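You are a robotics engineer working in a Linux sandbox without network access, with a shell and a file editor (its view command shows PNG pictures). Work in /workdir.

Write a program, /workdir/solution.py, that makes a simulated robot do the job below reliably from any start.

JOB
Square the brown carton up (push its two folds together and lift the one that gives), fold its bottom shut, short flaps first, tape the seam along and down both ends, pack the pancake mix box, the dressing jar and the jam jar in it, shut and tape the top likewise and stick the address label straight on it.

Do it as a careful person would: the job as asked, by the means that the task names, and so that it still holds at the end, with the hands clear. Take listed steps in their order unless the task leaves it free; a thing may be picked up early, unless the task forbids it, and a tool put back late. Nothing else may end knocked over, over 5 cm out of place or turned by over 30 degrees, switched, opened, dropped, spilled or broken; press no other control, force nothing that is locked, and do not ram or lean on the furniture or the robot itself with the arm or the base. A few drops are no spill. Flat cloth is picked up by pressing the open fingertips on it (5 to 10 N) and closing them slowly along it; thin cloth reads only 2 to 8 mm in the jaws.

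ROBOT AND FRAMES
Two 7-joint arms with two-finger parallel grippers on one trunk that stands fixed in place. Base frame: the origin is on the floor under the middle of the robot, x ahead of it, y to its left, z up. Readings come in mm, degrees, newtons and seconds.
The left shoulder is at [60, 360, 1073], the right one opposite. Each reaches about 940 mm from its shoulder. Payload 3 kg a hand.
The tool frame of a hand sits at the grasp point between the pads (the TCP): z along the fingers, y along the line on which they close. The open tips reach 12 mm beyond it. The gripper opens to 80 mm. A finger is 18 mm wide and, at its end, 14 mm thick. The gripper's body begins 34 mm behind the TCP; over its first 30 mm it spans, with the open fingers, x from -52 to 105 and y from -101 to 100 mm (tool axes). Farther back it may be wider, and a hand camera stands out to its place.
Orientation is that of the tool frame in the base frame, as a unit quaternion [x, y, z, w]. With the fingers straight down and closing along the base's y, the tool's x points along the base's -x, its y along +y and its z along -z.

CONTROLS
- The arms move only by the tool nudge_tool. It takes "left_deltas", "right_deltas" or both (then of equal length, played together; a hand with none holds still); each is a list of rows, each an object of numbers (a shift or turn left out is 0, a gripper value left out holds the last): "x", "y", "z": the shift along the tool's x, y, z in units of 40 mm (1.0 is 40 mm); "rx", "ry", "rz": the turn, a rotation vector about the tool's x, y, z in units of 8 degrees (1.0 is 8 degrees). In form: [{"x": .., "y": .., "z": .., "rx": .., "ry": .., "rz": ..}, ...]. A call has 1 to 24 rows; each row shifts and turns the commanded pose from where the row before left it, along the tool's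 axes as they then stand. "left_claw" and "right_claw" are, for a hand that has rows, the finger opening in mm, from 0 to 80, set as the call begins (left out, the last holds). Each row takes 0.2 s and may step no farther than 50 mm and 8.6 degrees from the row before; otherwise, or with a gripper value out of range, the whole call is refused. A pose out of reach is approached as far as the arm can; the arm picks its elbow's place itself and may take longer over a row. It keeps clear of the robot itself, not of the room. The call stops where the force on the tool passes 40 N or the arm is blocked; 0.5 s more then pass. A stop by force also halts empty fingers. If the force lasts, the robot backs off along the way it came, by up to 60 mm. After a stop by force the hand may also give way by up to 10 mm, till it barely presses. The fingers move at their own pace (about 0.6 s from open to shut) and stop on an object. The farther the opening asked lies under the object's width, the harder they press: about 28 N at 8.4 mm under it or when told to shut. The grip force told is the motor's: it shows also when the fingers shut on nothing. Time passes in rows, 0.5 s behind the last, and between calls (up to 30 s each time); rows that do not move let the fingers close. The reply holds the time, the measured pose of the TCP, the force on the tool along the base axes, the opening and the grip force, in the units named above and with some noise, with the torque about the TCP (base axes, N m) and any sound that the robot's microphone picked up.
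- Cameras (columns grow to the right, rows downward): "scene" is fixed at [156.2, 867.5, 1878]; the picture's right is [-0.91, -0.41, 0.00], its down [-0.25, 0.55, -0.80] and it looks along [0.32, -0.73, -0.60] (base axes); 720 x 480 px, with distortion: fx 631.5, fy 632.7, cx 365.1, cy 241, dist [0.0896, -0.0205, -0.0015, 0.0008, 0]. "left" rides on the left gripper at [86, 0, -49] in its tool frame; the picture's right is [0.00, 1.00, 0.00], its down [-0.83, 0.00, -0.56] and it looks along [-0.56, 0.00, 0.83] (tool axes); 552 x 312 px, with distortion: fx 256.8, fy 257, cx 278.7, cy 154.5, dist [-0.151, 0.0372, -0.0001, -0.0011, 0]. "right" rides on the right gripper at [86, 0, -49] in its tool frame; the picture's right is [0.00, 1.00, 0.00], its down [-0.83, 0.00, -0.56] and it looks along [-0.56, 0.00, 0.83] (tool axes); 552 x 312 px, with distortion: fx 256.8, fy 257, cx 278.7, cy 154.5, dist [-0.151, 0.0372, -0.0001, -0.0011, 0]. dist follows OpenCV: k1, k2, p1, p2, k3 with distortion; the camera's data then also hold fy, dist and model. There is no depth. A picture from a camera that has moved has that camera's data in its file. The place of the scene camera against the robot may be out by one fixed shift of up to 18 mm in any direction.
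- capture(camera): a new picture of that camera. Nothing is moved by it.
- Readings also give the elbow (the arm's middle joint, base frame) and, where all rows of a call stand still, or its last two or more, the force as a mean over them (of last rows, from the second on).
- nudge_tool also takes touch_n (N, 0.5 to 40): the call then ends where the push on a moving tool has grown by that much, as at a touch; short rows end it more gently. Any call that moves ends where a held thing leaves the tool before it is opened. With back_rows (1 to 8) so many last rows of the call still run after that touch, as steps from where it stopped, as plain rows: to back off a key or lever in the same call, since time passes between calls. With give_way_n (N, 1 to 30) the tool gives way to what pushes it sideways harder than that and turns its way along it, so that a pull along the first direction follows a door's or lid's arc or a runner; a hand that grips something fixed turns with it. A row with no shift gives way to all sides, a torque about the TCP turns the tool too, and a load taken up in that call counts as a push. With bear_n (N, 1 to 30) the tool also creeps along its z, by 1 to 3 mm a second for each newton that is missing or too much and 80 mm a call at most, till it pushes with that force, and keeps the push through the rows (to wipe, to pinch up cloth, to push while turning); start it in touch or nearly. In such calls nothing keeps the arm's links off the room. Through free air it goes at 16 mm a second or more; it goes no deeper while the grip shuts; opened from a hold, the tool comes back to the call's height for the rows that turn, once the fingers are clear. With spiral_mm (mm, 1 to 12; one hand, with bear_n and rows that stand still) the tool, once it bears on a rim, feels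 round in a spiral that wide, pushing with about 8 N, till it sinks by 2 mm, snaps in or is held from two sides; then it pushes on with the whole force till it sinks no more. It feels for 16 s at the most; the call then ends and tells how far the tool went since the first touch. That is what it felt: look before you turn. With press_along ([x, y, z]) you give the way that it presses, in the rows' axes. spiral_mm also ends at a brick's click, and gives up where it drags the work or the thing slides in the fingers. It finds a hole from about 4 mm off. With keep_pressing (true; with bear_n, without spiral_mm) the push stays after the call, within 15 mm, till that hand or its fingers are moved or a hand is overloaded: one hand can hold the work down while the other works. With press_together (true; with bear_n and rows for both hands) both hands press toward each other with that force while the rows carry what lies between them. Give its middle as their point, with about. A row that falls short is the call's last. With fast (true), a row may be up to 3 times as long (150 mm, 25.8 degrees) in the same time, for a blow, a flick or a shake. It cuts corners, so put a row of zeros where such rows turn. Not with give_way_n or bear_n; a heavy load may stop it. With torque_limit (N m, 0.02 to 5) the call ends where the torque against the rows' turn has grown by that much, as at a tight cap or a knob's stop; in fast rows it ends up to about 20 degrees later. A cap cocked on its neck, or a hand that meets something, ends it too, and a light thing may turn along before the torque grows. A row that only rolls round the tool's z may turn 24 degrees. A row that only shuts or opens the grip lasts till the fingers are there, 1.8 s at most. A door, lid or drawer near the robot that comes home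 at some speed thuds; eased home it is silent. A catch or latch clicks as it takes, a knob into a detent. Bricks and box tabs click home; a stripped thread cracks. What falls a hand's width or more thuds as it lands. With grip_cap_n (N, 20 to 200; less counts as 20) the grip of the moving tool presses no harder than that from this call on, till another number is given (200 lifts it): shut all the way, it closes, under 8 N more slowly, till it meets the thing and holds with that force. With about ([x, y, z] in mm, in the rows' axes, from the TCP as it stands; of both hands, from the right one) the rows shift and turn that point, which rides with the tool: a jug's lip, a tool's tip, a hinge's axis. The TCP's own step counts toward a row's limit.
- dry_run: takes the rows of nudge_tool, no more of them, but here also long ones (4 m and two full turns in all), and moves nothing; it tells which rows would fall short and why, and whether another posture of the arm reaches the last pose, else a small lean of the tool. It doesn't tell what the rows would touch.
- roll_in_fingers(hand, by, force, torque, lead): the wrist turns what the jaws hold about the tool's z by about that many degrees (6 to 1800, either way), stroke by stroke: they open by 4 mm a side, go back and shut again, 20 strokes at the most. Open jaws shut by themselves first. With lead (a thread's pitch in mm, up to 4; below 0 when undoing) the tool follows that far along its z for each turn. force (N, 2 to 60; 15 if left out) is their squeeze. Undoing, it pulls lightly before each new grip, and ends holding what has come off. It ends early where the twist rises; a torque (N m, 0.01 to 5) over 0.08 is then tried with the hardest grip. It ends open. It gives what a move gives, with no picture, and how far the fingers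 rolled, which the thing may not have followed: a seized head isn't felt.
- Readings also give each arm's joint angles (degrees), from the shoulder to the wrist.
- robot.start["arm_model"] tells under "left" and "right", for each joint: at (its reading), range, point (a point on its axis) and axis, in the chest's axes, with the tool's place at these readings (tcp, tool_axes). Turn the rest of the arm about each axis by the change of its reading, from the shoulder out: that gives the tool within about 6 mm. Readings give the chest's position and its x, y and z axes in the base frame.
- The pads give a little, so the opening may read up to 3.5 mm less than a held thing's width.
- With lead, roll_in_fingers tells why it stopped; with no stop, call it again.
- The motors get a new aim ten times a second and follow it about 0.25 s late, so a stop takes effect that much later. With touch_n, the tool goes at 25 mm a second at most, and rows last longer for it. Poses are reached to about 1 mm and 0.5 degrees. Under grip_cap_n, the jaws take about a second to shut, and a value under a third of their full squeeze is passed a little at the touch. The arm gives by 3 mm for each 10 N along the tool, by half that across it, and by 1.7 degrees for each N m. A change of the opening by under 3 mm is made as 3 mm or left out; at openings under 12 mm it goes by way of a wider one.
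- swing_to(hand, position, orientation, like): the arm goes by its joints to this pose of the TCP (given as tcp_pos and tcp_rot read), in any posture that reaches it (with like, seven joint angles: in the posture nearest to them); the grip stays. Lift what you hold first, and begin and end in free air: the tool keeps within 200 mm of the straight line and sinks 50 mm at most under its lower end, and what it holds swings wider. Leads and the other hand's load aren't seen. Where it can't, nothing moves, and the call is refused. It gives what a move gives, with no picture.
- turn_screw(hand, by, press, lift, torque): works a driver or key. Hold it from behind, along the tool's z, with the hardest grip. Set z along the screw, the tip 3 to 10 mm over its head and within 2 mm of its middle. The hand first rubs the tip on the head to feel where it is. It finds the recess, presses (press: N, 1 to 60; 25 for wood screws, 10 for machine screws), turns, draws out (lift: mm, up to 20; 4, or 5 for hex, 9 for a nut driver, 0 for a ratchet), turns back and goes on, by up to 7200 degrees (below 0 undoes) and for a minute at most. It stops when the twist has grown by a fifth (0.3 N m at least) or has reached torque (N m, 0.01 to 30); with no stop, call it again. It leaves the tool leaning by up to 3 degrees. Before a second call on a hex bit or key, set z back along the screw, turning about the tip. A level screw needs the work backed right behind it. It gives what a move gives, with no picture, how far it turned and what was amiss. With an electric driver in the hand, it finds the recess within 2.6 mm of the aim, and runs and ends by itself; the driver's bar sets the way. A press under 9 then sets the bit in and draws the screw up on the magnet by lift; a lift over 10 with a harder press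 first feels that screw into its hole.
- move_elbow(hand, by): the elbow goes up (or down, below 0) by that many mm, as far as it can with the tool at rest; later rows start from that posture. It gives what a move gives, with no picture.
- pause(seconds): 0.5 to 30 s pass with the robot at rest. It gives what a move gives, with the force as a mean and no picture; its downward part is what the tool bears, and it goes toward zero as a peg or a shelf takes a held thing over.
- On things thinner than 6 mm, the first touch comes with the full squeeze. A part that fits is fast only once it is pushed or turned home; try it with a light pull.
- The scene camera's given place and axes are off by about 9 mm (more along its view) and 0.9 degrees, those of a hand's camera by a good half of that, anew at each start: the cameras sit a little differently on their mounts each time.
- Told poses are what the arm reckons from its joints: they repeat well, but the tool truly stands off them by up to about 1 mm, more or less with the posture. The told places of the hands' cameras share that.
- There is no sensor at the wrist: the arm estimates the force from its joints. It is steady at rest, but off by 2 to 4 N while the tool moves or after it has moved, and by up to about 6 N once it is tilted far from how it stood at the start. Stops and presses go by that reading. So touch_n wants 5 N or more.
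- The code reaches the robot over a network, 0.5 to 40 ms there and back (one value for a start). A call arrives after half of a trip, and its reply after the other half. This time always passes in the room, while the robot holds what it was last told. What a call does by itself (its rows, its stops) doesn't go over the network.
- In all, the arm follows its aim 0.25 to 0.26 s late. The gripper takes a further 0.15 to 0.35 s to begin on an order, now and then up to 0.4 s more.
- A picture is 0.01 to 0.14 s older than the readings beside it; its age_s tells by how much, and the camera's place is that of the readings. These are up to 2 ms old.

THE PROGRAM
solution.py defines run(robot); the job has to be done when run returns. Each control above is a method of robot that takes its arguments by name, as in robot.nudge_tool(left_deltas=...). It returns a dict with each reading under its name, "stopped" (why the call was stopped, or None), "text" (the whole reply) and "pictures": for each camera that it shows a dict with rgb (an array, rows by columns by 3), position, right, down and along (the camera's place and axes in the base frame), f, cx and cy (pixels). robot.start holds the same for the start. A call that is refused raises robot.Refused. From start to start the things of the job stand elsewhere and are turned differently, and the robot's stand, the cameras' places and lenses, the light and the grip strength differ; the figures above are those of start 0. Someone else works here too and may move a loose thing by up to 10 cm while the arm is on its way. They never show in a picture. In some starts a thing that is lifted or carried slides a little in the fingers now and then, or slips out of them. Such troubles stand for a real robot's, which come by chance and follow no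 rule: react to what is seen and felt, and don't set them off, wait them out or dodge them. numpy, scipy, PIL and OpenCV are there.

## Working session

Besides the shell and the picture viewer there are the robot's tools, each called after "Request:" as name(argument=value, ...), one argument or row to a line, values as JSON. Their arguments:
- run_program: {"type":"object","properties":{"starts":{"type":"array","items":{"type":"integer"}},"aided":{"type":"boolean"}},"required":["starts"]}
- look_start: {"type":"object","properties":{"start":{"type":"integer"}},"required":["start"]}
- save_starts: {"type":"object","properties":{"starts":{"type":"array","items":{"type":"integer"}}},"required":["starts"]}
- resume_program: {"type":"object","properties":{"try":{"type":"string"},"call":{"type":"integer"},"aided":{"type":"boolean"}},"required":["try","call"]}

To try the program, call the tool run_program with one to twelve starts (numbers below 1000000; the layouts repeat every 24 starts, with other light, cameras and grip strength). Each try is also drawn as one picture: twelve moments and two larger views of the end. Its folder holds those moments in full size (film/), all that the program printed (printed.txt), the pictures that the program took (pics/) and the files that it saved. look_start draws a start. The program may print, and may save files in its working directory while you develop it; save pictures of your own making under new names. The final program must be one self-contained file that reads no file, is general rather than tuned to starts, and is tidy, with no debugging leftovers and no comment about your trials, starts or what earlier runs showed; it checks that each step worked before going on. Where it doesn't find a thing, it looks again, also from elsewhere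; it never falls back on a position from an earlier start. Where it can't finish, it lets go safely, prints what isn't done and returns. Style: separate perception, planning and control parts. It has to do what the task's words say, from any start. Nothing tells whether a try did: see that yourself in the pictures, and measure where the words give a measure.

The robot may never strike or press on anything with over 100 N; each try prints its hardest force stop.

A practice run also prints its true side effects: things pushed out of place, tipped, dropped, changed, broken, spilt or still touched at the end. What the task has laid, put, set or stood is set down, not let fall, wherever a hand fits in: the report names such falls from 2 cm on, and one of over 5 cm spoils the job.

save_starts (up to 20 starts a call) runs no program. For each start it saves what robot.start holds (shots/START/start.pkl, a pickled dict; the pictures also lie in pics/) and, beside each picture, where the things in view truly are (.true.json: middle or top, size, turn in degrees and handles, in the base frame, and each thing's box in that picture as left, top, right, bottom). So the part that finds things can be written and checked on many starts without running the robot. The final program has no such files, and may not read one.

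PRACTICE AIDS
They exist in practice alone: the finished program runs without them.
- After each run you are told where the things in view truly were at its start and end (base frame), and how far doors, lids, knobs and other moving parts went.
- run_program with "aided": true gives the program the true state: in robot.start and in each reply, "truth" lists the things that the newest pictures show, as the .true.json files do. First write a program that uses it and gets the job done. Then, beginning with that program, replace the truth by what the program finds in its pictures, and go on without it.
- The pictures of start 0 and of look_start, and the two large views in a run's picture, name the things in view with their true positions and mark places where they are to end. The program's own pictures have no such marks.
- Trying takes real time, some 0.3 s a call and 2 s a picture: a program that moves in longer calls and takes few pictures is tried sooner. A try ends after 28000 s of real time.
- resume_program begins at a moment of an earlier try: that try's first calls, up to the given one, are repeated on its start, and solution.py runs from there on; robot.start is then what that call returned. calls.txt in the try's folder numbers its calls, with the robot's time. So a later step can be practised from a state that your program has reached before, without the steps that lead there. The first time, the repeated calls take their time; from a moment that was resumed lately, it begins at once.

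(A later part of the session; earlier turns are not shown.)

```bash
cd /workdir; for r in runs/074*; do echo "--- $r"; grep -E "TROUBLE|FAIL|DONE|MISS|stopped|THUD|GLANCE" $r/log.txt | cut -c1-190; grep "==" $r/log.txt | tail -1; done
```

```text
--- runs/074_start0
    stopped stopped in row 14 (right hand): the force on the tool passed its limit at 42 N (the readin
  TROUBLE stopped in row 14 (right hand): the force on the tool passed its limit at 42 N (the readings are from after the stop); the commanded pose is now the measured one [('close', 2100), 
   18 t435 MISS  cart 114/235 [ 643.4 -212.5] -0.7 [-1 90 90 90] 87.1 err[ 12.9 -11.2  -0.4] true 38 89 53 88 skew 87.7  
   20 t493 MISS  cart 106/111 [ 636.4 -155.4] -4.9 [90 90 90 90] 88.0 err[ 4.2 41.6  0.2] true 57 90 90 90 skew 90.0  
  TROUBLE the flaps are not shut [('close', 2100), ('fold_long_flaps', 2092)]
   23 t519 MISS  cart 176/183 [ 630.9 -196. ] -7.2 [59 90 89 90] 90.5 err[17.8 13.5 -0.4] true 43 87 50 87 skew 90.2  
  TROUBLE the right hand finds no way there [('close', 2101), ('tape', 2197), ('reach', 1683)]
FAIL the right hand finds no way there
== 3 close 213 call 96
--- runs/074_start11
    stopped stopped in row 2 (right hand): the force on the tool passed its limit at 40 N (the reading
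  TROUBLE stopped in row 2 (right hand): the force on the tool passed its limit at 40 N (the readings are from after the stop); the commanded pose is now the measured one [('close', 2100), (
   16 t396 MISS  cart 119/229 [ 644.5 -211.3] 0.0 [-2 90 90 90] 87.2 err[20.  11.5 -0.4] true 47 88 52 88 skew 88.8  
  TROUBLE the right hand fell short [('close', 2101), ('tape', 2209)]
FAIL Traceback (most recent call last):
== 3 close 182 call 78
--- runs/074_start15
    stopped stopped in row 14 (right hand): the force on the tool passed its limit at 41 N (the readin
  TROUBLE stopped in row 14 (right hand): the force on the tool passed its limit at 41 N (the readings are from after the stop); the commanded pose is now the measured one [('close', 2100), 
   19 t438 MISS  cart 119/235 [ 640.4 -215.5] -0.3 [ 0 90 90 90] 87.5 err[ 10.7 -17.2  -0.4] true 36 89 53 88 skew 87.8  
  TROUBLE the flap is not in the fingers [('close', 2097), ('centre', 2053)]
  TROUBLE the flap is not in the fingers [('close', 2097), ('centre', 2053)]
FAIL the flap is not in the fingers
== 3 close 185 call 78
--- runs/074_start18
  TROUBLE the jam jar is not in the fingers [('take', 1853)]
  TROUBLE the right hand fell short [('close', 2100), ('fold_long_flaps', 2087), ('ride_flap', 2040), ('press_along', 2036)]
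   26 t501 MISS  cart 166/285 [ 642.2 -207.4] -2.7 [-2 90 90 90] 87.0 err[10.   9.7 -0.4] true 45 89 53 88 skew 87.8  
   42 t766 MISS  cart 110/200 [ 630.8 -210.2] -4.9 [90 90 90 90] 87.8 err[-1.7 -0.9 -0.4] true 90 90 90 90 skew 88.3  
    THUD t823
   44 t836 MISS  cart 253/311 [ 648. -215.] 0.0 [0 0 0 0] 90.0 err[  2.5 -19.9  -0.2] true 1 -0 - - skew 88.3  
  TROUBLE the left hand cannot reach there [('open_out', 2141), ('push_flaps', 2126), ('reach_both', 1716)]
  TROUBLE the left hand cannot reach there [('open_out', 2141), ('push_flaps', 2126), ('reach_both', 1716)]
  TROUBLE the left hand cannot reach there [('open_out', 2141), ('push_flaps', 2126), ('reach_both', 1716)]
FAIL the left hand cannot reach there
== 6 open_out 844 call 335
--- runs/074_start20
  TROUBLE the right hand fell short [('close', 2098), ('fold_short_flaps', 2063), ('ride_flap', 2040), ('press_along', 2036)]
   15 t332 MISS  cart 198/301 [ 644.2 -211.1] -1.2 [-2 56  1 -4] 87.6 err[-49.   17.2  -0.4] true -1 55 -0 63 skew 87.0  
    stopped stopped in row 14 (right hand): the force on the tool passed its limit at 43 N (the readin
  TROUBLE stopped in row 14 (right hand): the force on the tool passed its limit at 43 N (the readings are from after the stop); the commanded pose is now the measured one [('close', 2100), 
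   19 t446 MISS  cart 118/237 [ 647.4 -213.4] 0.3 [-1 90 90 90] 86.8 err[ 7.2 -3.3 -0.4] true 34 88 53 88 skew 88.0  
   21 t501 MISS  cart 105/109 [ 648.9 -171.2] -10.7 [90 90 90 90] 88.3 err[ 7.4 34.6  0. ] true 57 90 90 90 skew 89.3  
  TROUBLE the flaps are not shut [('close', 2100), ('fold_long_flaps', 2092)]
FAIL the flaps are not shut
== 3 close 189 call 79
--- runs/074_start22
   29 t565 MISS  cart 96/197 [ 644.7 -206.5] -2.0 [90 90 90 90] 87.2 err[-1.8  3.4 -0.4] true 90 90 90 90 skew 88.1  
   31 t633 MISS  cart 171/286 [ 648. -215.] 0.0 [0 0 0 0] 90.0 err[-11.    0.   -0.3] true 1 0 1 1 skew 88.1  
   50 t884 r MISS  [ 597.9 -214.6] 147 err(-4.1 0.4 0.0)  
   76 t1311 MISS  cart 92/200 [ 648.4 -209.3] -1.8 [90 90 90 90] 90.0 err[-1.5 -0.2 -0.2] true 90 90 90 90 skew 88.1  
   82 t1403 MISS  cart 101/201 [ 648.8 -207. ] -1.4 [90 90 90 90] 90.0 err[-0.2  1.6 -0.2] true 90 90 90 90 skew 88.0  
DONE 1420
== 11 label 1304 call 519
--- runs/074_start3
    stopped stopped in row 23 (left hand): the force on the tool passed its limit at 40 N (the reading
  TROUBLE stopped in row 23 (left hand): the force on the tool passed its limit at 40 N (the readings are from after the stop); the commanded pose is now the measured one [('square_up', 1998
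    8 t146 MISS  cart 57/330 [ 629.1 -186.8] -1.1  45.0 err[-3.6 17.5 21.5] true  skew 2.4  
   13 t304 MISS  cart 188/352 [ 648. -215.] -0.0 [0 0 0 0] 90.1 err[ 2.5 -0.1 -0.4] true 0 -0 -0 0 skew 86.6  
   19 t383 MISS  cart 171/329 [ 646.5 -214.1] -0.6 [-1  1 -1 -1] 88.6 err[ 0.9  0.9 -0.4] true 0 -0 -0 0 skew 86.6  
  TROUBLE the right hand fell short [('close', 2100), ('fold_long_flaps', 2087), ('ride_flap', 2040), ('press_along', 2036)]
   24 t551 MISS  cart 131/241 [ 645.6 -212. ] -0.6 [ 0 90 90 90] 87.6 err[  9.7 -14.7  -0.4] true 37 88 53 88 skew 88.0  
   26 t609 MISS  cart 101/114 [ 636.6 -153.8] -1.1 [90 90 90 90] 88.1 err[-0.5 34.9  0.6] true 56 90 90 90 skew 89.4  
  TROUBLE the flaps are not shut [('close', 2100), ('fold_long_flaps', 2092)]
   29 t634 MISS  cart 171/183 [ 633.6 -188.5] -0.2 [56 90 89 90] 89.8 err[14.  14.1 -0.4] true 41 87 50 87 skew 89.7  
  TROUBLE the right hand fell short [('close', 2100), ('fold_long_flaps', 2087), ('ride_flap', 2040), ('press_along', 2036)]
FAIL the right hand fell short
== 3 close 311 call 126
--- runs/074_start7
    stopped stopped in row 14 (right hand): the force on the tool passed its limit at 43 N (the readin
  TROUBLE stopped in row 14 (right hand): the force on the tool passed its limit at 43 N (the readings are from after the stop); the commanded pose is now the measured one [('close', 2100), 
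   18 t419 MISS  cart 106/232 [ 648.  -212.4] -0.9 [-2 90 90 90] 87.4 err[ 14.1 -11.   -0.4] true 38 88 52 87 skew 88.6  
   19 t426 MISS  cart 173/437 [ 648.  -212.4] -0.9 [-2 90 90 90] 87.4 err[ 14.1 -11.   -0.4] true 38 88 52 87 skew 88.6  
    stopped stopped in row 22 (right hand): the force on the tool passed its limit at 41 N (the readin
  TROUBLE stopped in row 22 (right hand): the force on the tool passed its limit at 41 N (the readings are from after the stop); the commanded pose is now the measured one [('close', 2100), 
   22 t504 MISS  cart 174/187 [ 636.2 -201.7] -5.7 [38 91 90 88] 88.5 err[13.5 -8.4 -0.4] true 43 88 52 87 skew 89.3  
   38 t757 MISS  cart 102/180 [ 625.5 -184.5] -11.1 [90 90 90 90] 89.3 err[-1.3 -3.1 -0.4] true 90 90 90 90 skew 88.4  
  TROUBLE the fingers have missed the walls [('turn_over', 2115)]
   40 t830 MISS  cart 112/198 [ 628.7 -179.3] -6.7 [90 90 90 90] 89.3 err[-33.9  36.9  -0.4] true 90 90 90 90 skew 88.4  
   42 t895 MISS  cart 104/312 [ 649.7 -215. ] 0.0 [0 0 0 0] 90.0 err[  4.2  -3.  -31.9] true 1 90 0 - skew 88.4  
   43 t904 MISS  cart 196/625 [ 649.7 -215. ] 0.0 [0 0 0 0] 90.0 err[  4.2  -3.  -31.9] true 1 90 0 - skew 88.4  
   44 t915 MISS  cart 196/646 [ 649.7 -215. ] 0.0 [0 0 0 0] 90.0 err[  4.2  -3.  -31.9] true 1 90 0 - skew 88.4  
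   45 t925 MISS  cart 185/630 [ 649.7 -215. ] 0.0 [0 0 0 0] 90.0 err[  4.2  -3.  -31.9] true 1 90 0 - skew 88.4  
   46 t936 MISS  cart 248/635 [ 649.7 -215. ] 0.0 [0 0 0 0] 90.0 err[  4.2  -3.  -31.9] true 1 90 0 - skew 88.4  
   50 t996 MISS  cart 106/263 [ 686.4 -214.8] -0.6 [  1  -1 -14   4] 90.0 err[-20.9  -2.2 -35.9] true 90 90 90 0 skew 88.4  
   51 t1004 MISS  cart 156/553 [ 686.4 -214.8] -0.6 [  1  -1 -14   4] 90.0 err[-20.9  -2.2 -35.9] true 90 90 90 0 skew 88.4  
   52 t1017 MISS  cart 169/628 [ 686.4 -214.8] -0.6 [  1  -1 -14   4] 90.0 err[-20.9  -2.2 -35.9] true 90 90 90 0 skew 88.4  
   53 t1030 MISS  cart 172/621 [ 686.4 -214.8] -0.6 [  1  -1 -14   4] 90.0 err[-20.9  -2.2 -35.9] true 90 90 90 0 skew 88.4  
   54 t1042 MISS  cart 172/587 [ 686.4 -214.8] -0.6 [  1  -1 -14   4] 90.0 err[-20.9  -2.2 -35.9] true 90 90 90 0 skew 88.4  
    stopped stopped in row 5 (right hand): the force on the tool passed its limit at 52 N (the reading
  TROUBLE stopped in row 5 (right hand): the force on the tool passed its limit at 52 N (the readings are from after the stop); the commanded pose is now the measured one [('open_out', 2141)
   56 t1092 MISS  cart 119/282 [ 685.7 -215.6] 0.4 [  1   2 -15  -2] 90.0 err[  3.1   2.7 -35.9] true 90 90 90 - skew 88.3  
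   57 t1099 MISS  cart 171/619 [ 685.7 -215.6] 0.4 [  1   2 -15  -2] 90.0 err[  3.1   2.7 -35.9] true 90 90 90 - skew 88.3  
   58 t1115 MISS  cart 158/626 [ 685.7 -215.6] 0.4 [  1   2 -15  -2] 90.0 err[  7.9   2.6 -31. ] true 90 90 90 - skew 88.3  
   59 t1129 MISS  cart 187/619 [ 685.7 -215.6] 0.4 [  1   2 -15  -2] 90.0 err[  3.1   2.7 -35.9] true 90 90 90 - skew 88.3  
   60 t1143 MISS  cart 256/643 [ 685.7 -215.6] 0.4 [  1   2 -15  -2] 90.0 err[  3.1   2.7 -35.9] true 90 90 90 - skew 88.3  
    stopped stopped in row 4 (right hand): the force on the tool passed its limit at 53 N (the reading
  TROUBLE stopped in row 4 (right hand): the force on the tool passed its limit at 53 N (the readings are from after the stop); the commanded pose is now the measured one [('open_out', 2141)
   62 t1200 MISS  cart 119/281 [ 692.3 -219.1] -2.6 [  2   3 -13  -2] 90.0 err[ 15.1  -5.6 -36.4] true 90 90 0 - skew 88.0  
   63 t1207 MISS  cart 163/616 [ 692.3 -219.1] -2.6 [  2   3 -13  -2] 90.0 err[ 15.1  -5.6 -36.4] true 90 90 0 - skew 88.0  
   64 t1220 MISS  cart 179/629 [ 692.3 -219.1] -2.6 [  2   3 -13  -2] 90.0 err[ 18.   -4.4 -31.4] true 90 90 0 - skew 88.0  
   65 t1232 MISS  cart 180/608 [ 692.3 -219.1] -2.6 [  2   3 -13  -2] 90.0 err[ 15.1  -5.6 -36.4] true 90 90 0 - skew 88.0  
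   66 t1243 MISS  cart 166/612 [ 692.3 -219.1] -2.6 [  2   3 -13  -2] 90.0 err[ 15.1  -5.6 -36.4] true 90 90 0 - skew 88.0  
    stopped stopped in row 4 (right hand): the force on the tool passed its limit at 50 N (the reading
  TROUBLE stopped in row 4 (right hand): the force on the tool passed its limit at 50 N (the readings are from after the stop); the commanded pose is now the measured one [('open_out', 2141)
FAIL stopped in row 4 (right hand): the force on the tool passed its limit at 50 N (the readings are from after the stop); the commanded pose is now the measured one
== 6 open_out 947 call 342
```

```bash
cd /workdir; wc -l src/*.py dev/*.py
```

```text
   197 src/10_geometry.py
   106 src/15_things.py
   224 src/20_pictures.py
   229 src/25_eyes.py
   219 src/30_arms.py
   294 src/40_plans.py
   283 src/45_choices.py
   169 src/50_body.py
   550 src/60_job.py
   186 dev/base.py
    92 dev/box.py
    20 dev/cam.py
    46 dev/dims.py
   132 dev/fake.py
    76 dev/harness.py
    48 dev/kin.py
    13 dev/plot.py
    62 dev/see.py
  2946 total
```

```bash
cd /workdir; cat src/10_geometry.py src/15_things.py
```

```text
"""Square up a flat carton, tape its bottom, pack three goods, tape its top and label it.

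Parts: geometry, perception, planning, control.  Units: mm, degrees, newtons; base frame.
"""
import functools
import itertools
import math

import cv2
import numpy as np

# =============================================================================================
# Geometry
# =============================================================================================

X, Y, Z = np.eye(3)
HANDS = ('left', 'right')
OTHER = {'left': 'right', 'right': 'left'}


class Trouble(Exception):
    """A step did not work out."""


def vec(*values):
    return np.array(values, float)


def unit(v):
    return np.asarray(v, float) / np.linalg.norm(v)


def level(v):
    return vec(v[0], v[1], 0)


def sin(degrees):
    return math.sin(math.radians(degrees))


def cos(degrees):
    return math.cos(math.radians(degrees))


def wrap(degrees, period=360):
    return (degrees + period / 2) % period - period / 2


def ramp(x, xs, ys):
    return float(np.interp(x, xs, ys))


def span(first, last, step):
    return np.linspace(first, last, 1 + max(1, math.ceil(abs(last - first) / step)))


def heading(degrees):
    return vec(cos(degrees), sin(degrees), 0)


def bearing(v):
    return math.degrees(math.atan2(v[1], v[0]))


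def from_rotvec(radians):
    return cv2.Rodrigues(np.asarray(radians, float))[0]


def to_rotvec(R):
    return cv2.Rodrigues(np.ascontiguousarray(R))[0].ravel()


def turn(axis, degrees):
    return from_rotvec(unit(axis) * math.radians(degrees))


def axes(z, x):
    """The rotation with this z axis whose x axis is nearest to x."""
    z = unit(z)
    x = unit(x - z * (z @ x))
    return np.column_stack([x, np.cross(z, x), z])


def leaning(camera_side, degrees):
    """Fingers down, the camera toward camera_side and raised by leaning the hand away from it."""
    side = unit(level(camera_side))
    return axes(side * sin(degrees) - Z * cos(degrees), side * cos(degrees) + Z * sin(degrees))


DOWN = leaning(-X, 0)


class Pose:
    """A place and an orientation."""

    def __init__(self, p, R=np.eye(3)):
        self.p, self.R = np.asarray(p, float), R

    @staticmethod
    def upright(p, yaw):
        return Pose(p, turn(Z, yaw))

    @staticmethod
    def touching(point, R, tip):
        """The pose with orientation R whose own point tip lies at point."""
        return Pose(point - R @ tip, R)

    x = property(lambda self: self.R[:, 0])
    y = property(lambda self: self.R[:, 1])
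    z = property(lambda self: self.R[:, 2])
    yaw = property(lambda self: bearing(self.x))

    def __matmul__(self, other):
        return Pose(self.p + self.R @ other.p, self.R @ other.R)

    def inverse(self):
        return Pose(-self.R.T @ self.p, self.R.T)

    def at(self, x, y, z):
        return self.p + self.R @ (x, y, z)

    def outer(self, points):
        return np.asarray(points) @ self.R.T + self.p

    def inner(self, points):
        return (np.asarray(points) - self.p) @ self.R

    def moved(self, shift):
        return Pose(self.p + shift, self.R)

    def raised(self, by):
        return self.moved(Z * by)

    def at_height(self, z):
        return self.raised(z - self.p[2])

    def backed(self, by):
        return self.moved(-self.z * by)

    def angle_to(self, other):
        return math.degrees(np.linalg.norm(to_rotvec(self.R.T @ other.R)))

    def distance_to(self, other):
        return float(np.linalg.norm(self.p - other.p))

    def toward(self, other, share):
        return Pose(self.p + (other.p - self.p) * share, self.R @ from_rotvec(to_rotvec(self.R.T @ other.R) * share))


def subdivide(paths, step, swivel):
    """Fills in equally long lists of poses, in step with each other; their first poses are left out."""
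    filled = [[] for _ in paths]
    for k in range(1, len(paths[0])):
        count = max(max(1, math.ceil(path[k - 1].distance_to(path[k]) / step - 1e-3),
                        math.ceil(path[k - 1].angle_to(path[k]) / swivel - 1e-3)) for path in paths)
        for path, out in zip(paths, filled):
            out += [path[k - 1].toward(path[k], i / count) for i in range(1, count + 1)]
    return filled


class Solid:
    """A block: the pose of its middle and its size.  Fingers and loads may come close to a support."""

    def __init__(self, pose, size, support=False):
        self.pose, self.half, self.support = pose, np.asarray(size, float) / 2, support

    def placed(self, pose):
        return Solid(pose @ self.pose, 2 * self.half, self.support)

    def corners(self):
        return self.pose.outer(np.array(list(itertools.product((-1, 1), repeat=3))) * self.half)

    def distance(self, points):
        out = np.abs(self.pose.inner(points)) - self.half
        return np.linalg.norm(np.maximum(out, 0), axis=-1) + np.minimum(out.max(axis=-1), 0)

    def surface(self, spacing=25):
        """Points all over the block's faces."""
        ticks = [np.linspace(-h, h, 1 + math.ceil(2 * h / spacing)) for h in self.half]
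        grid = np.stack(np.meshgrid(*ticks), -1).reshape(-1, 3)
        return self.pose.outer(grid[(np.abs(grid) >= self.half - 1e-6).any(axis=1)])


def block(x, y, z, support=False):
    """The solid between these limits along each axis."""
    limits = np.array([x, y, z], float)
    return Solid(Pose(limits.mean(axis=1)), np.abs(limits[:, 1] - limits[:, 0]), support)


def clearance(points, solids, radii=0):
    """The least distance from balls to solids, along the last axis of the balls."""
    least = np.full(np.shape(points)[:-2], 999.0)
    for solid in solids:
        least = np.minimum(least, (solid.distance(points) - radii).min(axis=-1, initial=999))
    return least


# ---------------------------------------------------------------------------------------------
# The shapes of the things
# ---------------------------------------------------------------------------------------------

CARD, LENGTH, WIDTH, FLAP = 3.5, 210, 150, 75.5
LONG_HINGE, SHORT_HINGE = 50.5, 47.0            # from the middle of the walls
RIGHT, FAR, LEFT, NEAR = range(4)               # the walls; left and right are the long ones
ON_FLAPS, ON_BOTTOM = LONG_HINGE + FLAP, LONG_HINGE + CARD / 2      # height of the middle over the table
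SHUT = (90, 90, 90, 90)


class Carton:
    """The carton: x along its long walls, y across them, z toward the flaps that are worked on."""

    def __init__(self, pose, upper=(0, 0, 0, 0), lower=(0, 0, 0, 0), skew=90):
        self.pose, self.upper, self.lower, self.skew = pose, tuple(upper), tuple(lower), skew

    def changed(self, **values):
        return Carton(**{**vars(self), **values})

    def with_flap(self, wall, angle):
        return self.changed(upper=[angle if k == wall else old for k, old in enumerate(self.upper)])

    @staticmethod
    def lying(floor, skew):
        """The carton on the long wall whose middle is floor, with its z toward -x of floor."""
        return Carton(floor @ Pose((0, -cos(skew) * WIDTH / 2, sin(skew) * WIDTH / 2 + CARD), np.column_stack([-Y, Z, -X])), skew=skew)

    def sheared(self, skew):
        return self.changed(skew=skew) if self.stands() else Carton.lying(self.floor(), skew)

    def stands(self):
        return self.pose.z[2] > 0.5

    def floor(self):
        """The frame on the table under a lying carton."""
        return self.pose @ Carton.lying(Pose((0, 0, 0)), self.skew).pose.inverse()

    def lid(self):
        """The frame in the middle of the upper face of the shut carton."""
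        return self.pose @ Pose((0, 0, ON_BOTTOM))

    def wall(self, k):
        """The middle of a wall: y outward, z along the tube."""
        ring = [X * x * LENGTH / 2 + heading(self.skew) * y * WIDTH / 2 for x, y in ((-1, -1), (1, -1), (1, 1), (-1, 1))]
        along = unit(ring[(k + 1) % 4] - ring[k])
        outward = np.cross(along, Z)
        middle = (ring[k] + ring[(k + 1) % 4]) / 2 + outward * CARD / 2
        return self.pose @ Pose(middle, np.column_stack([-along, outward, Z]))

    def flap(self, k, angle=None, end=1):
        """The middle of a flap's hinge: y along its outer face's normal, z toward its free edge."""
        angle = (self.upper if end > 0 else self.lower)[k] if angle is None else angle
        hinge = SHORT_HINGE if k % 2 else LONG_HINGE
        return self.wall(k) @ Pose((0, 0, end * hinge), turn(Y, 90 - 90 * end) @ turn(X, angle))

    def holds(self, place):
        return self.lower == SHUT and (np.abs(self.pose.inner(place.p)[:2]) < (LENGTH / 2, WIDTH / 2)).all()

    def solids(self):
        plates = []
        for k in range(4):
            half, hinge = (WIDTH / 2, SHORT_HINGE) if k % 2 else (LENGTH / 2, LONG_HINGE)
            plates.append(block((-half, half), (-CARD / 2, CARD / 2), (-hinge, hinge)).placed(self.wall(k)))
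            plates += [block((2 - half, half - 2), (-CARD / 2, CARD / 2), (0, FLAP)).placed(self.flap(k, end=end))
                       for end in (1, -1)]
        return plates


# The other things have their frame on the table under their middle.
PANCAKE, DRESSING, JAM, GUN, FEEDER, LABEL, LEAFLET, TABLE, CARTON = (
    'pancake mix box', 'dressing jar', 'jam jar', 'tape gun', 'label feeder', 'label', 'leaflet', 'table', 'carton')
GOODS = (PANCAKE, DRESSING, JAM)
PANCAKE_SIZE, JAR_RADIUS, JAR_HEIGHT = (105, 54, 42), 25, 65
GUN_HUB, GUN_ROLLER, GUN_GRIP = vec(37.5, 12.5, 53), vec(141.5, -49, 27), vec(-42, -17, 29)
ROLLER_RADIUS, HANDLE_WIDTH = 12.5, 22
FEEDER_HEIGHT, LABEL_LENGTH, LABEL_WIDTH = 75, 114, 76
LABEL_END = vec(-83, 0, FEEDER_HEIGHT)          # the middle of the label's free end, in the feeder's frame
TABLE_DEPTH, TABLE_WIDTH = 499, 935             # x of the table points from its near edge to the wall
BEFORE_ROBOT = Pose((780, -260, 740))           # where the table is looked for, at the height of its top
JAR_SHAPE = [Solid(Pose((0, 0, JAR_HEIGHT / 2), turn(Z, angle)), (2 * JAR_RADIUS, 26, JAR_HEIGHT)) for angle in (0, 60, 120)]
SHAPES = {
    PANCAKE: [Solid(Pose((0, 0, PANCAKE_SIZE[2] / 2)), PANCAKE_SIZE)],
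    DRESSING: JAR_SHAPE,
    JAM: JAR_SHAPE,
    GUN: [Solid(Pose(GUN_HUB * (1, 1, 0) + 28 * Z, turn(Z, angle)), (106, 54, 56)) for angle in (0, 60, 120)]
    + [block((-153, -20), (-29, -5), (12, 46)), block((70, 154), (-62, -18), (0, 54))],
    FEEDER: [block((-59, 59), (-60, 60), (0, FEEDER_HEIGHT)), block((-84, 0), (-38, 38), (FEEDER_HEIGHT - 3, FEEDER_HEIGHT + 3))],
    LEAFLET: [Solid(Pose((-14, 0, 145), turn(Y, 19.5)), (14, 420, 310)), block((-68, 68), (-210, 210), (0, 25))],
    TABLE: [block((-TABLE_DEPTH / 2, TABLE_DEPTH / 2), (-TABLE_WIDTH / 2, TABLE_WIDTH / 2), (-60, 0), support=True),
            block((TABLE_DEPTH / 2, 900), (-2000, 2000), (-740, 1500))],
}


class Room:
    """What is known to stand where."""

    def __init__(self):
        self.places = {}
        self.carton = None

    def solids(self, *but):
        found = [solid.placed(pose) for name, pose in self.places.items() if name not in but for solid in SHAPES[name]]
        return found + (self.carton.solids() if self.carton and CARTON not in but else [])
```

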